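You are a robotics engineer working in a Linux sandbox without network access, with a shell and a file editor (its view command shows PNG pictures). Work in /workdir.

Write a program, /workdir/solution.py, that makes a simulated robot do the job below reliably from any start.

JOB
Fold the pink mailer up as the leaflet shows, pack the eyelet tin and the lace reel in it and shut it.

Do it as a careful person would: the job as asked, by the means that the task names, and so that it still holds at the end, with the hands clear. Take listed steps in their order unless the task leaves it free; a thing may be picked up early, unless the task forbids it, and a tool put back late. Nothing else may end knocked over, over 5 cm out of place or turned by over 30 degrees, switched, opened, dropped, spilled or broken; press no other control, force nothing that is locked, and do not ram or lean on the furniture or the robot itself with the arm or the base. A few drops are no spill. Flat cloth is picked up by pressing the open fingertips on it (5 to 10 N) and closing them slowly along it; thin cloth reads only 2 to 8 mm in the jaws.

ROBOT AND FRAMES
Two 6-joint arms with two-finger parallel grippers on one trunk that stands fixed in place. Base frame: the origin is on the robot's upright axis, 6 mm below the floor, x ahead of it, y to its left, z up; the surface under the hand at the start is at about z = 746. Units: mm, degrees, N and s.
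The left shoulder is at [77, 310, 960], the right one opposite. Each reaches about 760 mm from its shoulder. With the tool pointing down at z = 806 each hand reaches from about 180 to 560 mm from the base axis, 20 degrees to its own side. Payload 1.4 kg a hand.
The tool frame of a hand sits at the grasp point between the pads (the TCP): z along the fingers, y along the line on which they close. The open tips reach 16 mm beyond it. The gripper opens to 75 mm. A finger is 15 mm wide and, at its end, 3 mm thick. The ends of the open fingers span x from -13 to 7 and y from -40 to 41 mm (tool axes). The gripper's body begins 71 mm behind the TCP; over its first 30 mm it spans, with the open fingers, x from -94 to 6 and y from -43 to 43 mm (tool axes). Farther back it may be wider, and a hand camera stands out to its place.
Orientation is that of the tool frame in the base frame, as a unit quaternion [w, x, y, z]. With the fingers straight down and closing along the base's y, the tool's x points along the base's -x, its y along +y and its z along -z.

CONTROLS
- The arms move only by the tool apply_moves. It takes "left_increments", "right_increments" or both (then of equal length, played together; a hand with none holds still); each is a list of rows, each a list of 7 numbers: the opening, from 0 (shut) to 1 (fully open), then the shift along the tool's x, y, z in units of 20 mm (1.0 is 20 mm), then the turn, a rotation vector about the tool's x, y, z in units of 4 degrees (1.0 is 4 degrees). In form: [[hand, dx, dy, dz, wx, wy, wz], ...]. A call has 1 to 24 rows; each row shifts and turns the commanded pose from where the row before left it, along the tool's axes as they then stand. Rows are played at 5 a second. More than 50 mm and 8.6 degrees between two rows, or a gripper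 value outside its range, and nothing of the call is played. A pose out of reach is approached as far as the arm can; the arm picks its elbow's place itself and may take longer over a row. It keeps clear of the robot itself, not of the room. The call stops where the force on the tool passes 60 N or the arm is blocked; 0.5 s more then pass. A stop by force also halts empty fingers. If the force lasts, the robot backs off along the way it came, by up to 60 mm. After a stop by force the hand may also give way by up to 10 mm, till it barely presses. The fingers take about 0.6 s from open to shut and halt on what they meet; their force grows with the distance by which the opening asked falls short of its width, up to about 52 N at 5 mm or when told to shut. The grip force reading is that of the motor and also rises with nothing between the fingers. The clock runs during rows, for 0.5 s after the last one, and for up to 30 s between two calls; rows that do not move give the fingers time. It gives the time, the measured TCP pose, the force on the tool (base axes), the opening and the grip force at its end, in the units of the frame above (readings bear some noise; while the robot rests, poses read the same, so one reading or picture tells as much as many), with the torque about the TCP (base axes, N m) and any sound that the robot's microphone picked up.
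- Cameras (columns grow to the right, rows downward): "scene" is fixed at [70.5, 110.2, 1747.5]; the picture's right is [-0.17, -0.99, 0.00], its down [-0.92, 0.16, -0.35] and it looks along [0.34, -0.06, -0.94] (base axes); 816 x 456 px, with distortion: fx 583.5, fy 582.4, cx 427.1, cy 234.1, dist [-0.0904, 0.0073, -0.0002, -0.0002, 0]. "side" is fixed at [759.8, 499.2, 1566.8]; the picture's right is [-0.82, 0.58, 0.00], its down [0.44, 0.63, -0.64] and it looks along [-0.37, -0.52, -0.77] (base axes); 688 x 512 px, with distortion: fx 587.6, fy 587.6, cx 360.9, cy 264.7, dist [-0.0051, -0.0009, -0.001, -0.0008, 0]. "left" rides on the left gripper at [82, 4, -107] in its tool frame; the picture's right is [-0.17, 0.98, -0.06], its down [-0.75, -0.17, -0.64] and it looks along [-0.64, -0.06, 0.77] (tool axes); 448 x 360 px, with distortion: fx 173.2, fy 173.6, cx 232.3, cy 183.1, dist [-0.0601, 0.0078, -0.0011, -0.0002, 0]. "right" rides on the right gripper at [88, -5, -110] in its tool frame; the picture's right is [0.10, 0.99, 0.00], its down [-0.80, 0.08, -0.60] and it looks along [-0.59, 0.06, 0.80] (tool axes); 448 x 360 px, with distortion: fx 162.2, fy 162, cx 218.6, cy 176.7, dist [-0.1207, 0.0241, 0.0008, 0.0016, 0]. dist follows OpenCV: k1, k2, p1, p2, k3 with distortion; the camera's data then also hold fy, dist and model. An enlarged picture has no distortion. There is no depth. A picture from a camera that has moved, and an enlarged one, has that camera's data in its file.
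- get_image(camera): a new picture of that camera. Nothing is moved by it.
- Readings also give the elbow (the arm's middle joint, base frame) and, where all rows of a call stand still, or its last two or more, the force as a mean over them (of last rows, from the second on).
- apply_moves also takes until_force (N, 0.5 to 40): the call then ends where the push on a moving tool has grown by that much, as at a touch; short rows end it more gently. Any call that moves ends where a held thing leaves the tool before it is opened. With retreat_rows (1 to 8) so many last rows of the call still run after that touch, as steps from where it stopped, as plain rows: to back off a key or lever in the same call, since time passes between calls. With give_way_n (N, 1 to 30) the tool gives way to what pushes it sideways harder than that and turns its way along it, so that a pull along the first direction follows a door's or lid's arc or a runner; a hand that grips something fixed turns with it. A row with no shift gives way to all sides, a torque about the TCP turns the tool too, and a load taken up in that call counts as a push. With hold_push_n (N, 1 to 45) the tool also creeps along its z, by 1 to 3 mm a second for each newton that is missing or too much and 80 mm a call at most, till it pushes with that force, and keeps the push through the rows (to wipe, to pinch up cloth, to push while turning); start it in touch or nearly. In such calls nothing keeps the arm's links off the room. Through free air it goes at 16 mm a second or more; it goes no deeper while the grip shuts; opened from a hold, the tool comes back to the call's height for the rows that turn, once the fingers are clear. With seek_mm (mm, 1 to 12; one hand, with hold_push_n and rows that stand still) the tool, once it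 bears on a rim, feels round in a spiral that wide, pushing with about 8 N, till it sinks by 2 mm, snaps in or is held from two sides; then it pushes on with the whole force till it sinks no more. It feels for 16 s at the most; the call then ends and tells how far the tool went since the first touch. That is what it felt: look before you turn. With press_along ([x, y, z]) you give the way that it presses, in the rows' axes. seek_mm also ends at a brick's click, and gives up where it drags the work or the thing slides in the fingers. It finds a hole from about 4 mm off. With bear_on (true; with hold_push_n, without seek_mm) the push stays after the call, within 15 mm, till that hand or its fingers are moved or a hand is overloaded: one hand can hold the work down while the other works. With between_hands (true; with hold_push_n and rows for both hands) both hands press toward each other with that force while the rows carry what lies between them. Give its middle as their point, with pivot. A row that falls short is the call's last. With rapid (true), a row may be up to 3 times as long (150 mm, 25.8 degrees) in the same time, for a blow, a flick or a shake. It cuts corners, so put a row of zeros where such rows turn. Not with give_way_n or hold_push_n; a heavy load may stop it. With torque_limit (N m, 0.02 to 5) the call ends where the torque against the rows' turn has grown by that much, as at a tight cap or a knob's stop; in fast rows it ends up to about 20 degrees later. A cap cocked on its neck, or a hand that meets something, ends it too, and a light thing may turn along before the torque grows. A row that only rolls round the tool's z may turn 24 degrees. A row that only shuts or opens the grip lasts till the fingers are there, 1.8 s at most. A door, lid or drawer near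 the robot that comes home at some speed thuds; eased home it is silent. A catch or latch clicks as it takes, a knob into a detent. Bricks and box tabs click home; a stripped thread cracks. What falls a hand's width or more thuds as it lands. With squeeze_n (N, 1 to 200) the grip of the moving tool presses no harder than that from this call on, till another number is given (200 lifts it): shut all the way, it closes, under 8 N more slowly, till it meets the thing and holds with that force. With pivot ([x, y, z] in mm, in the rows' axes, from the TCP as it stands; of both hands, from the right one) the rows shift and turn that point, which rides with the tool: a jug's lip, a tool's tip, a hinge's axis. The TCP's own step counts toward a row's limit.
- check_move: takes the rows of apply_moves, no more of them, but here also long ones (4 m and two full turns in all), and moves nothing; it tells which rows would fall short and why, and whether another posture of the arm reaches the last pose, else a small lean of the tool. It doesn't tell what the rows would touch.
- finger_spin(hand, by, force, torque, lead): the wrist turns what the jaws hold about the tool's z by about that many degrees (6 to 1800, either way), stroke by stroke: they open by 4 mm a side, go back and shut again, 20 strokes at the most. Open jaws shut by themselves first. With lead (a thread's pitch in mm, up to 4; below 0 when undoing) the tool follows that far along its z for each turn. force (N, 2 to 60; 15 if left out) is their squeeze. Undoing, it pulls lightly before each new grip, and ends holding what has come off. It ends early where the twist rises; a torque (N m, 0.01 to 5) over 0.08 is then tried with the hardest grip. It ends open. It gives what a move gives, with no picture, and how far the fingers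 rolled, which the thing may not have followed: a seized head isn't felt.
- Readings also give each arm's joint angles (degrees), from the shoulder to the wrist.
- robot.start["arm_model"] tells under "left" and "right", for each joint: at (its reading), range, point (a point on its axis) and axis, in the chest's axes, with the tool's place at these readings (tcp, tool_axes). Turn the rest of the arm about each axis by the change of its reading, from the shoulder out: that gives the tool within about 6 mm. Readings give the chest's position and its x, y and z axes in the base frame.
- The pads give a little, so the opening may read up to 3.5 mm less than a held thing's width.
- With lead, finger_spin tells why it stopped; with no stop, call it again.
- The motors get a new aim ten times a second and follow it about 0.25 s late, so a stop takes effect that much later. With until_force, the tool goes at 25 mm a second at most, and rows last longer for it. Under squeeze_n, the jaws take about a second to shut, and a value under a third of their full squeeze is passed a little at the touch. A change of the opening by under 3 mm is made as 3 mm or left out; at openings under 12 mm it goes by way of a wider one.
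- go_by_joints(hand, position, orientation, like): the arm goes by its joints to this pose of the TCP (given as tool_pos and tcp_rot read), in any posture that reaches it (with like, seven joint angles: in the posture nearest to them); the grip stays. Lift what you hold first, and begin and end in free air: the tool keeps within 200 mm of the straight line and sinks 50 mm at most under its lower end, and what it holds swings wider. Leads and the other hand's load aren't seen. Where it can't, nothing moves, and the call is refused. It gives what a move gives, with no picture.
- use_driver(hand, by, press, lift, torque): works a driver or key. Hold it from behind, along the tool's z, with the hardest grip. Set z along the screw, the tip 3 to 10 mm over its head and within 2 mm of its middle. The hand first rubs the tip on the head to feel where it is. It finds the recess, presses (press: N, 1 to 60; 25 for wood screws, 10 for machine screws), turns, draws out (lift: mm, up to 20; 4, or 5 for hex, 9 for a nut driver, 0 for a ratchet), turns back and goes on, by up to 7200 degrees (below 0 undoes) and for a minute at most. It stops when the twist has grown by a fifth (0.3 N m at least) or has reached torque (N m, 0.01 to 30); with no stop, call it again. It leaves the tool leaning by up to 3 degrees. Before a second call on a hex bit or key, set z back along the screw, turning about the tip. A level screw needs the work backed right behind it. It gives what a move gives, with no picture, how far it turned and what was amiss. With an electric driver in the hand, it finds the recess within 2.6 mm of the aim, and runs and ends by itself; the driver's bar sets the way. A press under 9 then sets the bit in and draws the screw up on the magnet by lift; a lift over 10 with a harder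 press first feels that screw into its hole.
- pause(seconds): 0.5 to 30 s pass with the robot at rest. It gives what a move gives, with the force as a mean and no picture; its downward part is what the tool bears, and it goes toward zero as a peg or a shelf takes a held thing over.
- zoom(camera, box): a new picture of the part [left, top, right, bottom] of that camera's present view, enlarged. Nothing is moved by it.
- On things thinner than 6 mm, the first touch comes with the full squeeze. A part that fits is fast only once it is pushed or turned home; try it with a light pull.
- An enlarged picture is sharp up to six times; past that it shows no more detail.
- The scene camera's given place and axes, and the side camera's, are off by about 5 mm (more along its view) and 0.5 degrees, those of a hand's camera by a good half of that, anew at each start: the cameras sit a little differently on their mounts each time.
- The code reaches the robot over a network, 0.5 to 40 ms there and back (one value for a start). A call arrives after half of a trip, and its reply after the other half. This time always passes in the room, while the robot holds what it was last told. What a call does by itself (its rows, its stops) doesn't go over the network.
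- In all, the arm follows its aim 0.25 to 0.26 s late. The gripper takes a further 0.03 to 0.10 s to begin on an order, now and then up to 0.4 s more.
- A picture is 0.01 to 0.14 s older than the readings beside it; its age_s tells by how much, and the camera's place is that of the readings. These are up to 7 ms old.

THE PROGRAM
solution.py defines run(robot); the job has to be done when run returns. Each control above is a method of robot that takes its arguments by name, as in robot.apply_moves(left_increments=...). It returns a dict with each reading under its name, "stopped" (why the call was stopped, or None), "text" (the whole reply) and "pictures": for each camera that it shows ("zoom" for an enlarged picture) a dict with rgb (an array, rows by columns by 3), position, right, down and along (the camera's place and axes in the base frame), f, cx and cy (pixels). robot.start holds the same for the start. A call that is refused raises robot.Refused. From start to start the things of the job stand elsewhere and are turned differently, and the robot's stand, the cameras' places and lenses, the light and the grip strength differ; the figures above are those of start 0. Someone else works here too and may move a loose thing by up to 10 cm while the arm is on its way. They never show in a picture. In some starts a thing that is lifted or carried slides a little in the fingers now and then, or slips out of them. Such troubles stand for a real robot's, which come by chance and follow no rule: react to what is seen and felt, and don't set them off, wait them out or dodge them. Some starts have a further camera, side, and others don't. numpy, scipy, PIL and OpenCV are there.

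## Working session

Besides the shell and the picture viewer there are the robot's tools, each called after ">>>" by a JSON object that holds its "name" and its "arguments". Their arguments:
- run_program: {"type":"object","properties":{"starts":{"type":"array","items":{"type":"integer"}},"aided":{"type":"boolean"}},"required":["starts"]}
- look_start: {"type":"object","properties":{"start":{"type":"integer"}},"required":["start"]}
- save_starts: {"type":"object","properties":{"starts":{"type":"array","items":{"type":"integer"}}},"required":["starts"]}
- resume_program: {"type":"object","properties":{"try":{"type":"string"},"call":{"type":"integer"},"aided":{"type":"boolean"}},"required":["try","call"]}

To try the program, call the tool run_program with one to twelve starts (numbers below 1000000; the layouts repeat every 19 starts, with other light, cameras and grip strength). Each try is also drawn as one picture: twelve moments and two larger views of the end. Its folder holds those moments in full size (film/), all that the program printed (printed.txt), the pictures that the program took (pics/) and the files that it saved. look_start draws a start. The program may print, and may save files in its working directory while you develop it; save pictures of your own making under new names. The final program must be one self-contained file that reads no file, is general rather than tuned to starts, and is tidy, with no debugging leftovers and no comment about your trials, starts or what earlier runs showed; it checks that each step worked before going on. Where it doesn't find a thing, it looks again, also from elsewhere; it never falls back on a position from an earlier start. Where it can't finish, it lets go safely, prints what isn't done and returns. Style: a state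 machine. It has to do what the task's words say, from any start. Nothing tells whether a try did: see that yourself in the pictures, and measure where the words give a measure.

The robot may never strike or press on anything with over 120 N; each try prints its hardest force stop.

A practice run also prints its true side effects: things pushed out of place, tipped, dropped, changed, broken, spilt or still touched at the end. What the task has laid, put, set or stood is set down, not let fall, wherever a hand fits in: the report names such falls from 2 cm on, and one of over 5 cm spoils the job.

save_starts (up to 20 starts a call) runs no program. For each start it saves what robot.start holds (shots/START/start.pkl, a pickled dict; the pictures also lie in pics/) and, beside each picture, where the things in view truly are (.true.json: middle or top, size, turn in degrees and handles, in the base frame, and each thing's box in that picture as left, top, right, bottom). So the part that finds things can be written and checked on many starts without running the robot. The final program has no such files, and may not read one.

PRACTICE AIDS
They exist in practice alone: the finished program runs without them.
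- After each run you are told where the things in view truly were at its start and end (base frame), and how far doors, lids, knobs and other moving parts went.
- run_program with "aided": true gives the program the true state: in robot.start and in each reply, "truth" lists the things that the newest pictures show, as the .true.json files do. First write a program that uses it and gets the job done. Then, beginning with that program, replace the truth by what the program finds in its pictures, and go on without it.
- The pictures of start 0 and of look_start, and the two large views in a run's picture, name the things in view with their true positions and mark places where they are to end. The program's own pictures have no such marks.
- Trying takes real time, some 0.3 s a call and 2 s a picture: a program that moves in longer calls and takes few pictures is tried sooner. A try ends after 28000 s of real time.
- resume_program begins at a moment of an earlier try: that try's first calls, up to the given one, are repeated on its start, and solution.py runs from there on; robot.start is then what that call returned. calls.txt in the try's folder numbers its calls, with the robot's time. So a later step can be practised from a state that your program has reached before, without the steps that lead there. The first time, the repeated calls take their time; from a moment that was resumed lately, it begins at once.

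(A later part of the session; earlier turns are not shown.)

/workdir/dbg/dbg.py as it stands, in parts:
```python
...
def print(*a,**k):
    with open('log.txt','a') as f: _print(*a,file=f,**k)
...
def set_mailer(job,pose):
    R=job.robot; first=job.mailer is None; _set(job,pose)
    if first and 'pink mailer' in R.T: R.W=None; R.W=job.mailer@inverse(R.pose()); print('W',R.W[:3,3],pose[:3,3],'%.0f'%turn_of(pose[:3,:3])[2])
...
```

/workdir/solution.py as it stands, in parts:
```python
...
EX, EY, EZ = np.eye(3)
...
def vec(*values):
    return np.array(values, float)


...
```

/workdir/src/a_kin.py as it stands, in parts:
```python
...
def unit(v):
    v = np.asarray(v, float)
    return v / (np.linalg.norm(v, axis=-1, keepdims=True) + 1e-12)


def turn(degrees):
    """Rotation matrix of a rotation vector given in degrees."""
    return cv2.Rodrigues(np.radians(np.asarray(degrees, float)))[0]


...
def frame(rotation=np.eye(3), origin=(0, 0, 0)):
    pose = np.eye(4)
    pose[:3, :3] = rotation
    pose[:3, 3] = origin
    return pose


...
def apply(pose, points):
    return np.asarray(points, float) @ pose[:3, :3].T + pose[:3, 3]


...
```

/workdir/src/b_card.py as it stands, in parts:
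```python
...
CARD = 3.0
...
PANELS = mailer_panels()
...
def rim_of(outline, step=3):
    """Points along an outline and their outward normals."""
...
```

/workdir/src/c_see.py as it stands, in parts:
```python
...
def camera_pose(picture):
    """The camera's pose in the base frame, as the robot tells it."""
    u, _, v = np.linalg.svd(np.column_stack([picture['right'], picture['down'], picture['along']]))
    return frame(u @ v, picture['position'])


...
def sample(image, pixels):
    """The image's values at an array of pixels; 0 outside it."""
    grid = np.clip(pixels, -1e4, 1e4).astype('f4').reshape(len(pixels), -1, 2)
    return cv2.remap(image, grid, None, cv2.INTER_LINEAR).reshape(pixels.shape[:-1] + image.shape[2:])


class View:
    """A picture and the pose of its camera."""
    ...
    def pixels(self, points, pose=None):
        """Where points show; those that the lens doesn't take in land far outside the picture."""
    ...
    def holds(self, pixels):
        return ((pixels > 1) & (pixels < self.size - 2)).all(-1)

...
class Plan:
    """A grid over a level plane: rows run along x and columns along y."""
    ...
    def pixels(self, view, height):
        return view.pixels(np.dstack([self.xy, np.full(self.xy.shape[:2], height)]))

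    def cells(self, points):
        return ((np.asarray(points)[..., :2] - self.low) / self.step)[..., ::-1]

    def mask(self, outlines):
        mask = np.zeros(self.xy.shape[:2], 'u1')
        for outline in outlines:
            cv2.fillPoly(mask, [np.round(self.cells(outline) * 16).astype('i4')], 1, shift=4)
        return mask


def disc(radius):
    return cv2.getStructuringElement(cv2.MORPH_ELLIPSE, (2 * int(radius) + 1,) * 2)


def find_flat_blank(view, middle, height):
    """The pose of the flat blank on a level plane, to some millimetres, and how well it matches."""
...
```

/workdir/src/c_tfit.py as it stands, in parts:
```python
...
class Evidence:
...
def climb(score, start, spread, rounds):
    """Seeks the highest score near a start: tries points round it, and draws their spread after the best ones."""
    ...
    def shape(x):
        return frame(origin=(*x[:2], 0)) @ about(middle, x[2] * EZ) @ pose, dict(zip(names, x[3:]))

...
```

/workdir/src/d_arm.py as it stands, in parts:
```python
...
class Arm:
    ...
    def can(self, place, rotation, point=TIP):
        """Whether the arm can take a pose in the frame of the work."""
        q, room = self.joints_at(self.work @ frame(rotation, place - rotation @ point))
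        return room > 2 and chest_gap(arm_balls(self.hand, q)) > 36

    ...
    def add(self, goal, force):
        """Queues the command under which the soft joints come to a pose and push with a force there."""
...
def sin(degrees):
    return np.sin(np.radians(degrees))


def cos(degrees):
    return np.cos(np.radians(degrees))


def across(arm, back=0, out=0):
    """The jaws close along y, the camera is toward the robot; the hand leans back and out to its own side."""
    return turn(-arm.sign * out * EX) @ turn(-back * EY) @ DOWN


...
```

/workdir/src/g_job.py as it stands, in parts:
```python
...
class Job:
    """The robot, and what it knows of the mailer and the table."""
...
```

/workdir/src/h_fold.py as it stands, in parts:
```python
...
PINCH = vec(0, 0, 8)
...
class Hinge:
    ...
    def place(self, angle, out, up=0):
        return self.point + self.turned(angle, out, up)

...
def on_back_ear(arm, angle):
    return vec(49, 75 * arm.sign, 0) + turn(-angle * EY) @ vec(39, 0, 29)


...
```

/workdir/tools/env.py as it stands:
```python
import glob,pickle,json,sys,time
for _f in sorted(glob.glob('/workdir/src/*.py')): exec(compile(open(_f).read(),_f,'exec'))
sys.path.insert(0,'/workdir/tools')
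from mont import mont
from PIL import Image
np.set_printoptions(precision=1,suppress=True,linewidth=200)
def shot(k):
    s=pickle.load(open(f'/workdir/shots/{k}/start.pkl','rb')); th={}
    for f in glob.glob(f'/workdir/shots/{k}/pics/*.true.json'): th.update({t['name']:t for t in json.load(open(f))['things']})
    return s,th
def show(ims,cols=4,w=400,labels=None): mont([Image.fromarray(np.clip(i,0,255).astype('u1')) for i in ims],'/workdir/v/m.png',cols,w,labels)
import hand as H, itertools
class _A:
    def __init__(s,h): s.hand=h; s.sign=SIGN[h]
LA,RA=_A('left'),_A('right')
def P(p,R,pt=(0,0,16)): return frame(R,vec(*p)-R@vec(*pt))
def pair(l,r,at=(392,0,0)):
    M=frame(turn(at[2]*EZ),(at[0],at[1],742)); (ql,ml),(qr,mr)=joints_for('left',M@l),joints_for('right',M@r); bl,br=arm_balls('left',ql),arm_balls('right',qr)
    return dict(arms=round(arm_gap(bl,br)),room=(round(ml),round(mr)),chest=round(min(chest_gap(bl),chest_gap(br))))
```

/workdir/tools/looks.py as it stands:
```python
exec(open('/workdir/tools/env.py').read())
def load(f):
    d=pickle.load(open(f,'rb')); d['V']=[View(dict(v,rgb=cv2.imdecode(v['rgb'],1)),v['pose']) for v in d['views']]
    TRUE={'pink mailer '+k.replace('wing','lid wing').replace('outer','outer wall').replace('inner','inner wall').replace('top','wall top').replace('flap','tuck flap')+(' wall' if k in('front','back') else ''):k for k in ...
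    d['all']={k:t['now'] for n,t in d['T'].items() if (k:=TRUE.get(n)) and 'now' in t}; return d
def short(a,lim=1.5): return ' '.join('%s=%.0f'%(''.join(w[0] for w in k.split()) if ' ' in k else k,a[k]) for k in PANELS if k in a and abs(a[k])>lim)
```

View /workdir/v/m.png

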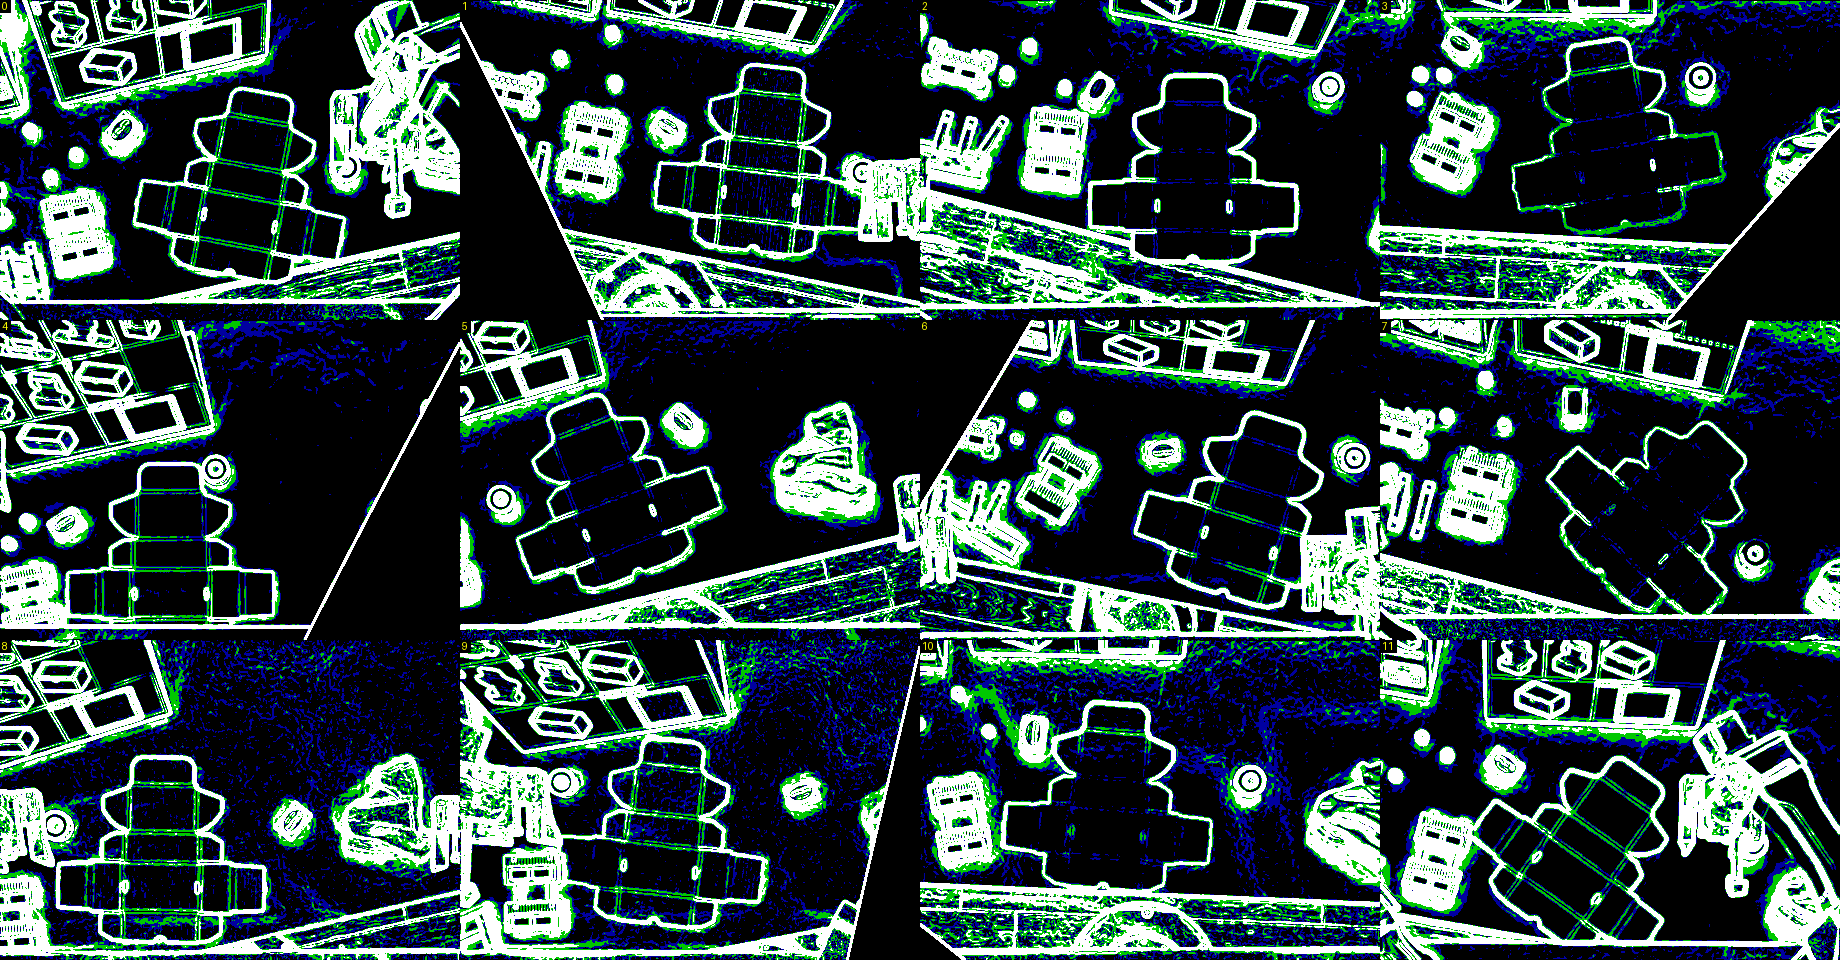

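```bash
cd /workdir; cat > tools/t21.py <<'E'
exec(open('/workdir/tools/looks.py').read())
ims=[]
for n,ks in (('eyelet tin',(0,1,3,4,5,9,10,12,16,17)),('lace reel',(1,3,4,5,9,12,17))):
  for k in ks:
    s,th=shot(k); t=th[n]; c=vec(*t['centre']); p=s['pictures']['scene']; v=View(p,camera_pose(p)); ims.append(sample(p['rgb'],Plan(c[:2]-60,c[:2]+60,.5).pixels(v,c[2]+9))[::-1,::-1])
for f in ('065_start38/look_054','065_start57/look_054','065_start76/look_054'):
  d=load('runs/%s.pkl'%f)
  for n,vs in (('eyelet tin',(0,1)),('lace reel',(0,2))):
    for i in vs:
      c=apply(d['W'],d['T'][n]['centre']); v=d['V'][i]; ims.append(sample(v.rgb,Plan(c[:2]-60,c[:2]+60,.5).pixels(v,c[2]+9))[::-1,::-1])
show(ims,10,170)
E
python3 tools/t21.py
```

```text
(no output)
```

View /workdir/v/m.png

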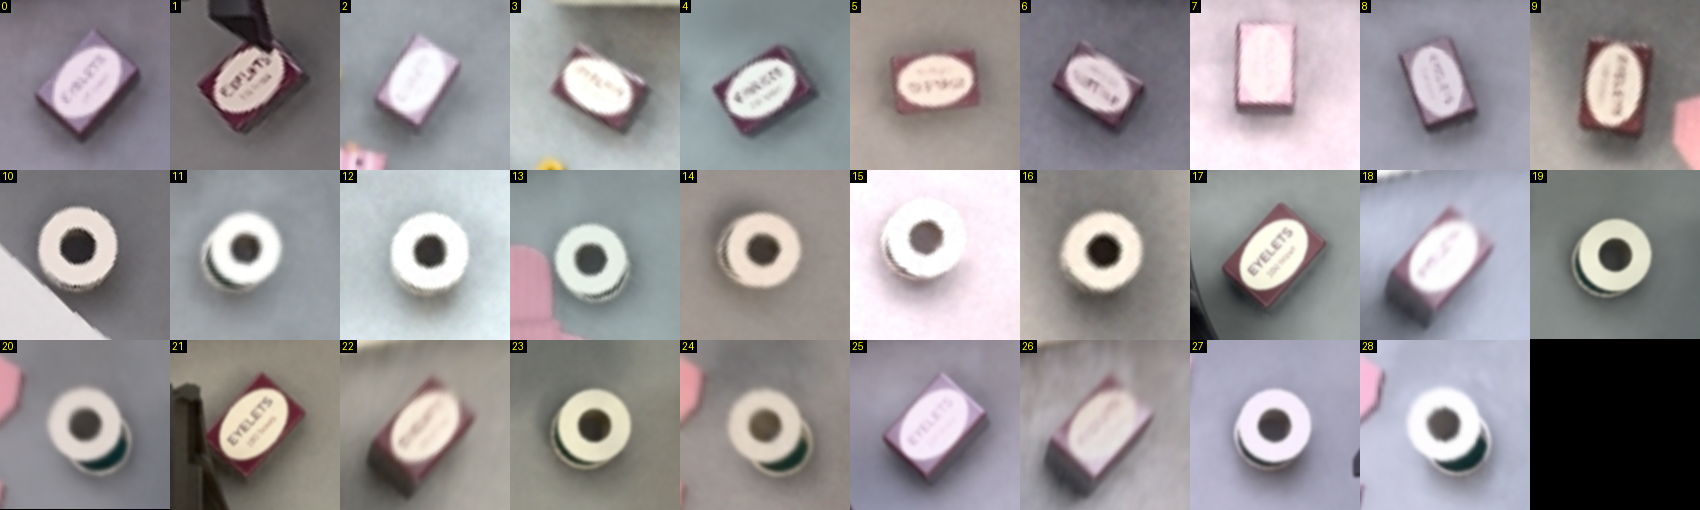

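```bash
cd /workdir; cat > src/c_utable.py <<'E'


# ---------------------------------------------------------------- the table and the things on it

TABLE_PLAN = Plan((140, -560), (800, 560), 2)
CLUTTER_HEIGHT = 20
THING_HEIGHT = 17.5
Thing = namedtuple('Thing', 'match place yaw scale')


def slopes(image):
    """The slope of an image on a plan, along x and along y."""
    return np.stack([cv2.Sobel(image, -1, 0, 1), cv2.Sobel(image, -1, 1, 0)], -1) / 8


def distance_from(mask):
    """For each cell of the table's plan how far it is from a mask; below 0 within it."""
    outside, inside = (cv2.distanceTransform(part.astype('u1'), cv2.DIST_L2, 5) for part in (mask == 0, mask > 0))
    return np.clip(outside - inside, -300, 300) * TABLE_PLAN.step


class Table:
    """Where the table top is bare, where other things stand on it, and where it ends."""

    def __init__(self, view, blank):
        self.height = blank[2, 3] - CARD / 2
        pixels = TABLE_PLAN.pixels(view, self.height)
        self.seen = view.holds(pixels)
        edges = np.linalg.norm(slopes(np.log(sample(view.rgb, pixels) + 20)), axis=-1).max(-1) > 0.042
        edges = cv2.morphologyEx(edges.astype('u1'), cv2.MORPH_OPEN, np.ones((2, 2)))
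        card = cv2.dilate(TABLE_PLAN.mask([apply(blank, outline) for *_, outline in PANELS.values()]), disc(4))
        smooth = cv2.morphologyEx((self.seen & (edges + card == 0)).astype('u1'), cv2.MORPH_OPEN, disc(4))
        parts = cv2.connectedComponents(smooth)[1]
        beside = apply(blank, [(x, s * y, 0) for x in range(70, 190, 15) for y in (135, 150, 165) for s in (1, -1)])
        beside = sample(parts.astype('f4'), np.round(TABLE_PLAN.cells(beside)))
        bare = np.isin(parts, beside[beside > 0])
        under_base = np.round(TABLE_PLAN.cells(apply(blank, PANELS['base'][3]))).astype('i4')
        hull = cv2.convexHull(np.vstack([cv2.findNonZero(bare.astype('u1')).reshape(-1, 2), under_base]))
        top = cv2.fillConvexPoly(np.zeros_like(card), hull, 1)
        self.from_edge = distance_from(top == 0)
        near_side = np.maximum.accumulate(top, 0) == 0
        clutter = self.seen & ~bare & ~near_side & (card == 0)
        self.clutter = cv2.morphologyEx(clutter.astype('u1'), cv2.MORPH_OPEN, disc(3))
        self.from_clutter = distance_from(self.clutter)

    def free(self, place):
        """Notes that what stands at a place is a thing of the job, not clutter."""
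        self.clutter[np.linalg.norm(TABLE_PLAN.xy - place[:2], axis=-1) < 48] = 0
        self.clutter = cv2.morphologyEx(self.clutter, cv2.MORPH_OPEN, disc(3))
        self.from_clutter = distance_from(self.clutter)

    def look_up(self, distances, points):
        return sample(distances, np.clip(TABLE_PLAN.cells(points), 0, vec(*distances.shape[::-1]) - 1))

    def gaps(self, points):
        """How far points are from the clutter, which is taken to be the higher the wider it is."""
        beside = self.look_up(self.from_clutter, points)
        return beside + np.maximum(points[:, 2] - self.height - CLUTTER_HEIGHT, 0)

    def inset(self, points):
        return self.look_up(self.from_edge, points)


def oval(half_length, half_width):
    angles = np.radians(np.arange(0, 360, 9))
    round_one = np.column_stack([np.cos(angles), np.sin(angles), 0 * angles])
    return round_one * (half_length, half_width, 0), unit(round_one * (half_width, half_length, 0))


# Outlines on a thing's top: points, outward normals, and whether it gets brighter (1), darker (-1) or either outward.
MARKINGS = {
    'lace reel': [(*oval(10.5, 10.5), 1), (*oval(24.5, 24.5), -1)],
    'eyelet tin': [(*oval(26.5, 17.5), -1), (*rim_of(vec((30, 21, 0), (-30, 21, 0), (-30, -21, 0), (30, -21, 0))), 0)],
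}


def edge_ways(normals):
    """An edge's direction with its sense, and without it."""
    x, y = normals[..., 0], normals[..., 1]
    return np.stack([x, y, x * x - y * y, 2 * x * y], -1)


def marking(name, yaw, scale):
    """Points on a thing's outlines, and weights on the edge ways that are expected there."""
    rotation = turn(yaw * EZ).T
    weights = [edge_ways(normals @ rotation) * (sense, sense, 1 - abs(sense), 1 - abs(sense)) / (2 * len(normals))
               for _, normals, sense in MARKINGS[name]]
    return scale * np.vstack([points for points, *_ in MARKINGS[name]]) @ rotation, np.vstack(weights)


def find_thing(view, table, name, middle=vec(470, 0), reach=560):
    """The best match for a thing within reach of a place. One that stands free counts for more."""
    plan = Plan(np.maximum(middle[:2] - reach, (120, -600)), np.minimum(middle[:2] + reach, (820, 600)), 2)
    top = table.height + THING_HEIGHT
    slope = slopes(np.log(sample(view.rgb[..., 1], plan.pixels(view, top)) + 20))
    steep = np.linalg.norm(slope, axis=-1, keepdims=True)
    ways = (edge_ways(unit(slope)) * steep / (steep + 0.02)).astype('f4')
    ring = cv2.circle(np.zeros((65, 65), 'f4'), (32, 32), 28, 1, 6)
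    crowded = cv2.filter2D(sample(table.clutter, TABLE_PLAN.cells(plan.xy)).astype('f4'), -1, 0.3 * ring / ring.sum())
    found = []
    for yaw in range(0, 180, 12) if 'tin' in name else [0]:
        points, weights = marking(name, yaw, 1)
        template = np.zeros((41, 41, 4), 'f4')
        np.add.at(template, tuple(np.round(points[:, :2] / 2).astype(int).T + 20), weights)
        _, match, _, (column, row) = cv2.minMaxLoc(cv2.matchTemplate(ways, template, cv2.TM_CCORR) - crowded[20:-20, 20:-20])
        found.append((match, *plan.xy[row + 20, column + 20], yaw, 1))

    def score(x):
        points, weights = marking(name, x[2], np.clip(x[3], 0.88, 1.12))
        return (sample(ways, plan.cells(points[:, :2] + x[:2])) * weights).sum() - sample(crowded, plan.cells([x]))[0]

    x = climb(score, vec(*max(found)[1:]), vec(1, 1, 3, 0.04), 10)
    return Thing(score(x), vec(*x[:2], table.height), x[2], np.clip(x[3], 0.88, 1.12))
E
cat > tools/t22.py <<'E'
exec(open('/workdir/tools/looks.py').read())
ims=[]
for k in range(19):
    s,th=shot(k); m=th['pink mailer']; p=s['pictures']['scene']; v=View(p,camera_pose(p)); M,_=find_flat_blank(v,vec(400,0),m['centre'][2]); T=Table(v,M); o=[]; t0=time.time()
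    for n in MARKINGS:
        t=find_thing(v,T,n); c=vec(*th[n]['centre']); v2=View(p,v.pose); 
        if np.hypot(*(t.place-c)[:2])<30: T.free(t.place)
        cv2.circle(v2.rgb,tuple(v.pixels(t.place+9*EZ).astype(int).tolist()),26,sample(v.rgb,v.pixels([t.place+(50,0,0)]))[0].tolist(),-1)
        o.append('%s %.2f (next %.2f) err %s sc %.2f'%(n[-4:],t.match,find_thing(v2,T,n).match,(t.place-c)[:2].round(),t.scale*(60 if 'tin' in n else 49)/th[n]['size'][0 if 'tin' in n else 1])+(' yaw %.0f'%((t.yaw-th[n]['yaw']+90)%180-90) if 'tin' in n else ''))
    print(k,*o,'%.1fs'%(time.time()-t0))
    im=sample(v.rgb,TABLE_PLAN.pixels(v,T.height)); im[T.clutter>0]*=(1,.3,.3); im[T.from_edge<0]*=(.4,.4,1); ims.append(im[::-1,::-1])
show(ims,5,340)
E
python3 tools/t22.py
```

```text
0 reel 0.48 (next 0.44) err [ 76. 438.] sc 0.97  tin 0.81 (next 0.42) err [ 2. -2.] sc 0.92 yaw -0 0.9s
1 reel 0.94 (next 0.43) err [6. 5.] sc 1.06  tin 0.66 (next 0.45) err [2. 4.] sc 0.97 yaw -5 0.9s
2 reel 0.60 (next 0.35) err [ 6. -0.] sc 1.02  tin 0.86 (next 0.49) err [ 5. -3.] sc 1.02 yaw 1 0.8s
3 reel 0.91 (next 0.46) err [4. 6.] sc 1.06  tin 0.74 (next 0.50) err [4. 5.] sc 0.93 yaw 1 0.8s
4 reel 0.89 (next 0.35) err [ 3. -4.] sc 1.08  tin 0.77 (next 0.38) err [-2. -4.] sc 1.07 yaw 1 0.8s
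5 reel 0.91 (next 0.50) err [-3.  3.] sc 1.05  tin 0.77 (next 0.48) err [-3.  2.] sc 1.06 yaw -1 0.8s
6 reel 0.88 (next 0.50) err [-1. 15.] sc 1.06  tin 0.81 (next 0.47) err [-3. 15.] sc 1.05 yaw -1 0.8s
7 reel 0.93 (next 0.55) err [14.  6.] sc 1.06  tin 0.82 (next 0.57) err [11.  6.] sc 1.03 yaw 1 0.8s
8 reel 0.90 (next 0.40) err [3. 3.] sc 1.05  tin 0.80 (next 0.45) err [-0.  7.] sc 1.03 yaw 1 0.8s
9 reel 0.91 (next 0.49) err [4. 0.] sc 1.06  tin 0.76 (next 0.61) err [ 1. -0.] sc 1.04 yaw 1 0.8s
10 reel 0.91 (next 0.47) err [2. 6.] sc 1.06  tin 0.76 (next 0.47) err [-1.  5.] sc 1.08 yaw 2 0.8s
11 reel 0.92 (next 0.46) err [-2. -8.] sc 1.05  tin 0.51 (next 0.50) err [-206.  487.] sc 0.88 yaw 84 0.8s
12 reel 0.78 (next 0.43) err [13.  6.] sc 1.08  tin 0.70 (next 0.50) err [11.  6.] sc 1.08 yaw 1 0.8s
13 reel 0.86 (next 0.51) err [-7. 12.] sc 1.05  tin 0.81 (next 0.61) err [-7. 12.] sc 1.04 yaw 1 0.8s
14 reel 0.82 (next 0.46) err [ -4. -10.] sc 1.06  tin 0.80 (next 0.53) err [-5. -8.] sc 1.05 yaw 0 0.8s
15 reel 0.48 (next 0.50) err [ -0. 431.] sc 1.05  tin 0.66 (next 0.60) err [-6. -4.] sc 0.98 yaw 0 0.8s
16 reel 0.92 (next 0.32) err [5. 7.] sc 1.06  tin 0.76 (next 0.40) err [1. 4.] sc 1.10 yaw -0 0.8s
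17 reel 0.92 (next 0.48) err [3. 1.] sc 1.08  tin 0.78 (next 0.43) err [-2.  0.] sc 1.01 yaw 2 0.8s
18 reel 0.50 (next 0.43) err [153. 507.] sc 0.97  tin 0.80 (next 0.42) err [-1. 15.] sc 1.05 yaw -1 0.8s
```

View /workdir/v/m.png

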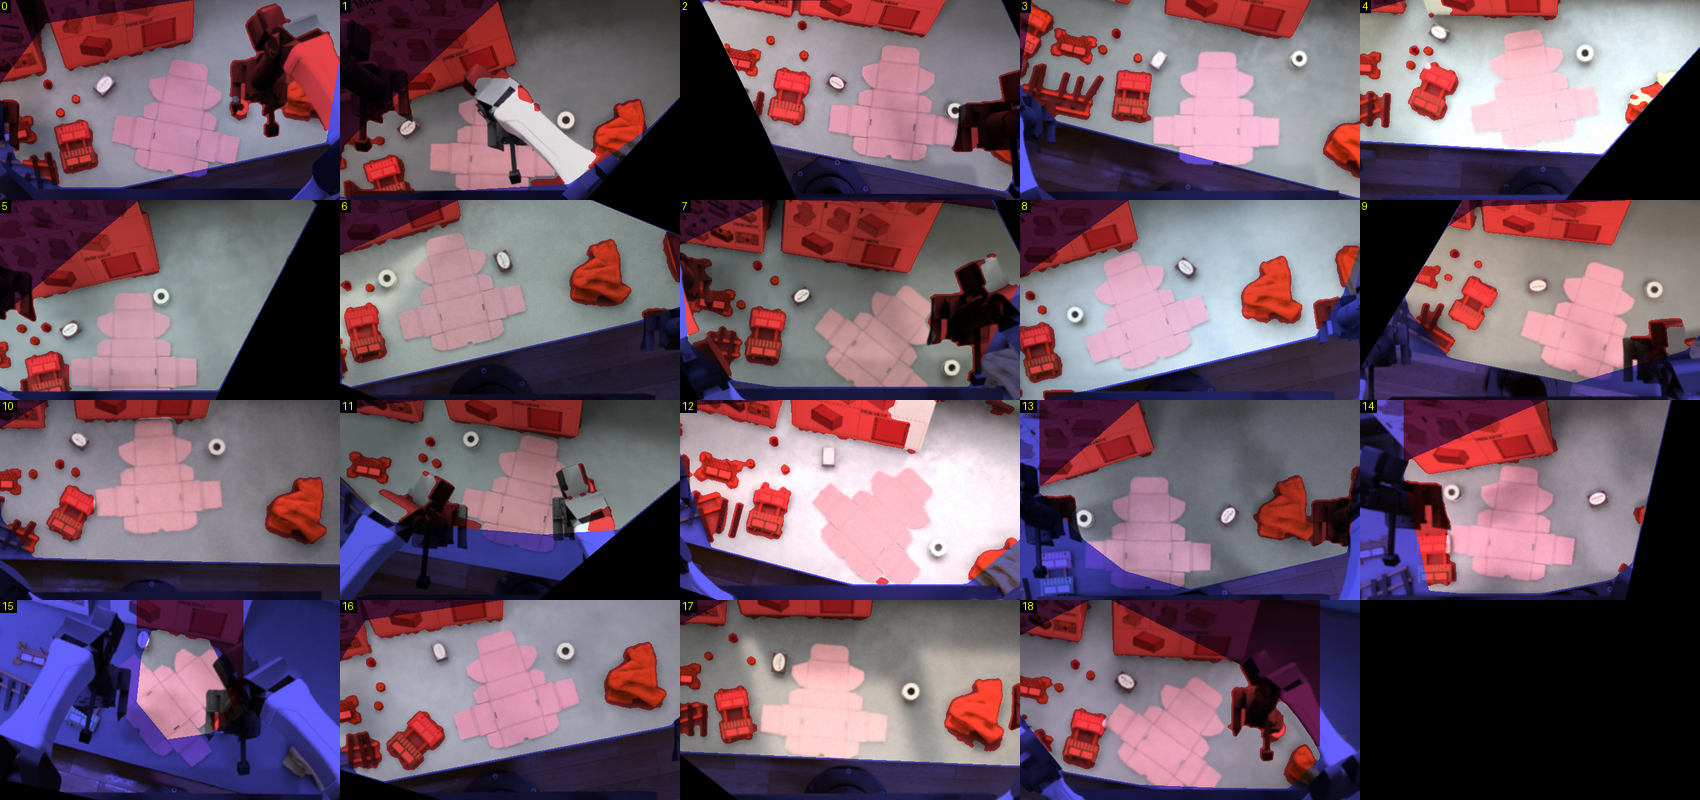

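```bash
cd /workdir; python3 - <<'E'
s=open('src/c_utable.py').read()
a=s.index("        edges = np.linalg.norm(slopes"); b=s.index("        under_base")
s=s[:a]+'''        shades = np.log(sample(view.rgb, pixels) + 20)
        edges = np.linalg.norm(slopes(shades), axis=-1).max(-1) > 0.042
        edges = cv2.morphologyEx(edges.astype('u1'), cv2.MORPH_OPEN, np.ones((2, 2)))
        card = cv2.dilate(TABLE_PLAN.mask([apply(blank, outline) for *_, outline in PANELS.values()]), disc(4))
        smooth = cv2.morphologyEx((self.seen & (edges + card == 0)).astype('u1'), cv2.MORPH_OPEN, disc(4))
        parts = cv2.connectedComponents(smooth)[1]
        beside = (cv2.dilate(card, disc(10)) & smooth) > 0
        tint = shades - np.median(shades[beside], 0)
        bare = np.isin(parts, parts[beside & (np.ptp(tint, axis=-1) < 0.05) & (abs(tint[..., 1]) < 0.3)])
'''+s[b:]
open('src/c_utable.py','w').write(s)
E
cat > tools/t23.py <<'E'
exec(open('/workdir/tools/looks.py').read())
D=[]
for k in (2,3,4,5,6,7,8,9,10,12,13,14,16,17):
    s,th=shot(k); m=th['pink mailer']; p=s['pictures']['scene']; v=View(p,camera_pose(p)); M,_=find_flat_blank(v,vec(400,0),m['centre'][2]); D.append((v,Table(v,M),th))
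def go(n,tag):
    r=[(t.match,t.scale*(60 if 'tin' in n else 49)/th[n]['size'][0 if 'tin' in n else 1]) for v,T,th in D for t in [find_thing(v,T,n,vec(*th[n]['centre']),80)]]; r=np.array(r); print(tag,'%.3f min %.2f scale %.2f'%(r[:,0].mean(),r[:,0].min(),r[:,1].mean()))
for a,b,L,W in ((26.5,17.5,30,21),(28,18,30,21),(27,17,30,21),(27.5,17.5,31,22),(27.5,17.5,32,22.5),(28,18.5,32,23),(27,17,32,23)):
    MARKINGS['eyelet tin']=[(*oval(a,b),-1),(*rim_of(vec((L,W,0),(-L,W,0),(-L,-W,0),(L,-W,0))),0)]; go('eyelet tin',(a,b,L,W))
for a,b in ((10.5,24.5),(11.5,25),(12,25.5)):
    MARKINGS['lace reel']=[(*oval(a,a),1),(*oval(b,b),-1)]; go('lace reel',(a,b))
class R: start=shot(0)[0]
job=Job(R); arm=job.right
for x,y in ((290,0),(310,0),(330,0),(350,0),(370,0),(390,0),(330,-80),(360,-80),(390,-80),(350,80)):
    job.set_mailer(frame(origin=(x,y,742))); o=[]
    for start in (0,28,36):
        back,end=start-38,start
        while back < 45 and not arm.can(on_back_ear(arm, start) + 30 * EZ, across(arm, back), PINCH): back+=2
        while end < 89 and back + end - start < 52 and arm.can(on_back_ear(arm, end), across(arm, back + end - start), PINCH): end+=2
        o.append((back,back+end-start,end))
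    print(x,y,o)
E
python3 tools/t23.py
```

```text
(26.5, 17.5, 30, 21) 0.777 min 0.69 scale 1.03
(28, 18, 30, 21) 0.766 min 0.72 scale 0.99
(27, 17, 30, 21) 0.773 min 0.69 scale 1.03
(27.5, 17.5, 31, 22) 0.770 min 0.68 scale 1.00
(27.5, 17.5, 32, 22.5) 0.773 min 0.68 scale 0.99
(28, 18.5, 32, 23) 0.768 min 0.68 scale 0.98
(27, 17, 32, 23) 0.760 min 0.62 scale 1.00
(10.5, 24.5) 0.864 min 0.60 scale 1.06
(11.5, 25) 0.859 min 0.59 scale 1.03
(12, 25.5) 0.857 min 0.59 scale 1.00
290 0 [(-22, 32, 54), (-10, 28, 66), (-2, 28, 66)]
310 0 [(-18, 44, 62), (-10, 34, 72), (-2, 34, 72)]
330 0 [(-14, 52, 66), (-10, 46, 84), (-2, 46, 84)]
350 0 [(-10, 52, 62), (-10, 52, 90), (-2, 52, 90)]
370 0 [(-4, 52, 56), (-8, 52, 88), (-2, 52, 90)]
390 0 [(0, 52, 52), (-4, 52, 84), (-2, 52, 90)]
330 -80 [(-20, 52, 72), (-10, 46, 84), (-2, 46, 84)]
360 -80 [(-14, 52, 66), (-10, 52, 90), (-2, 52, 90)]
390 -80 [(-8, 52, 60), (-10, 52, 90), (-2, 52, 90)]
350 80 [(2, 52, 50), (-2, 52, 82), (-2, 52, 90)]
```

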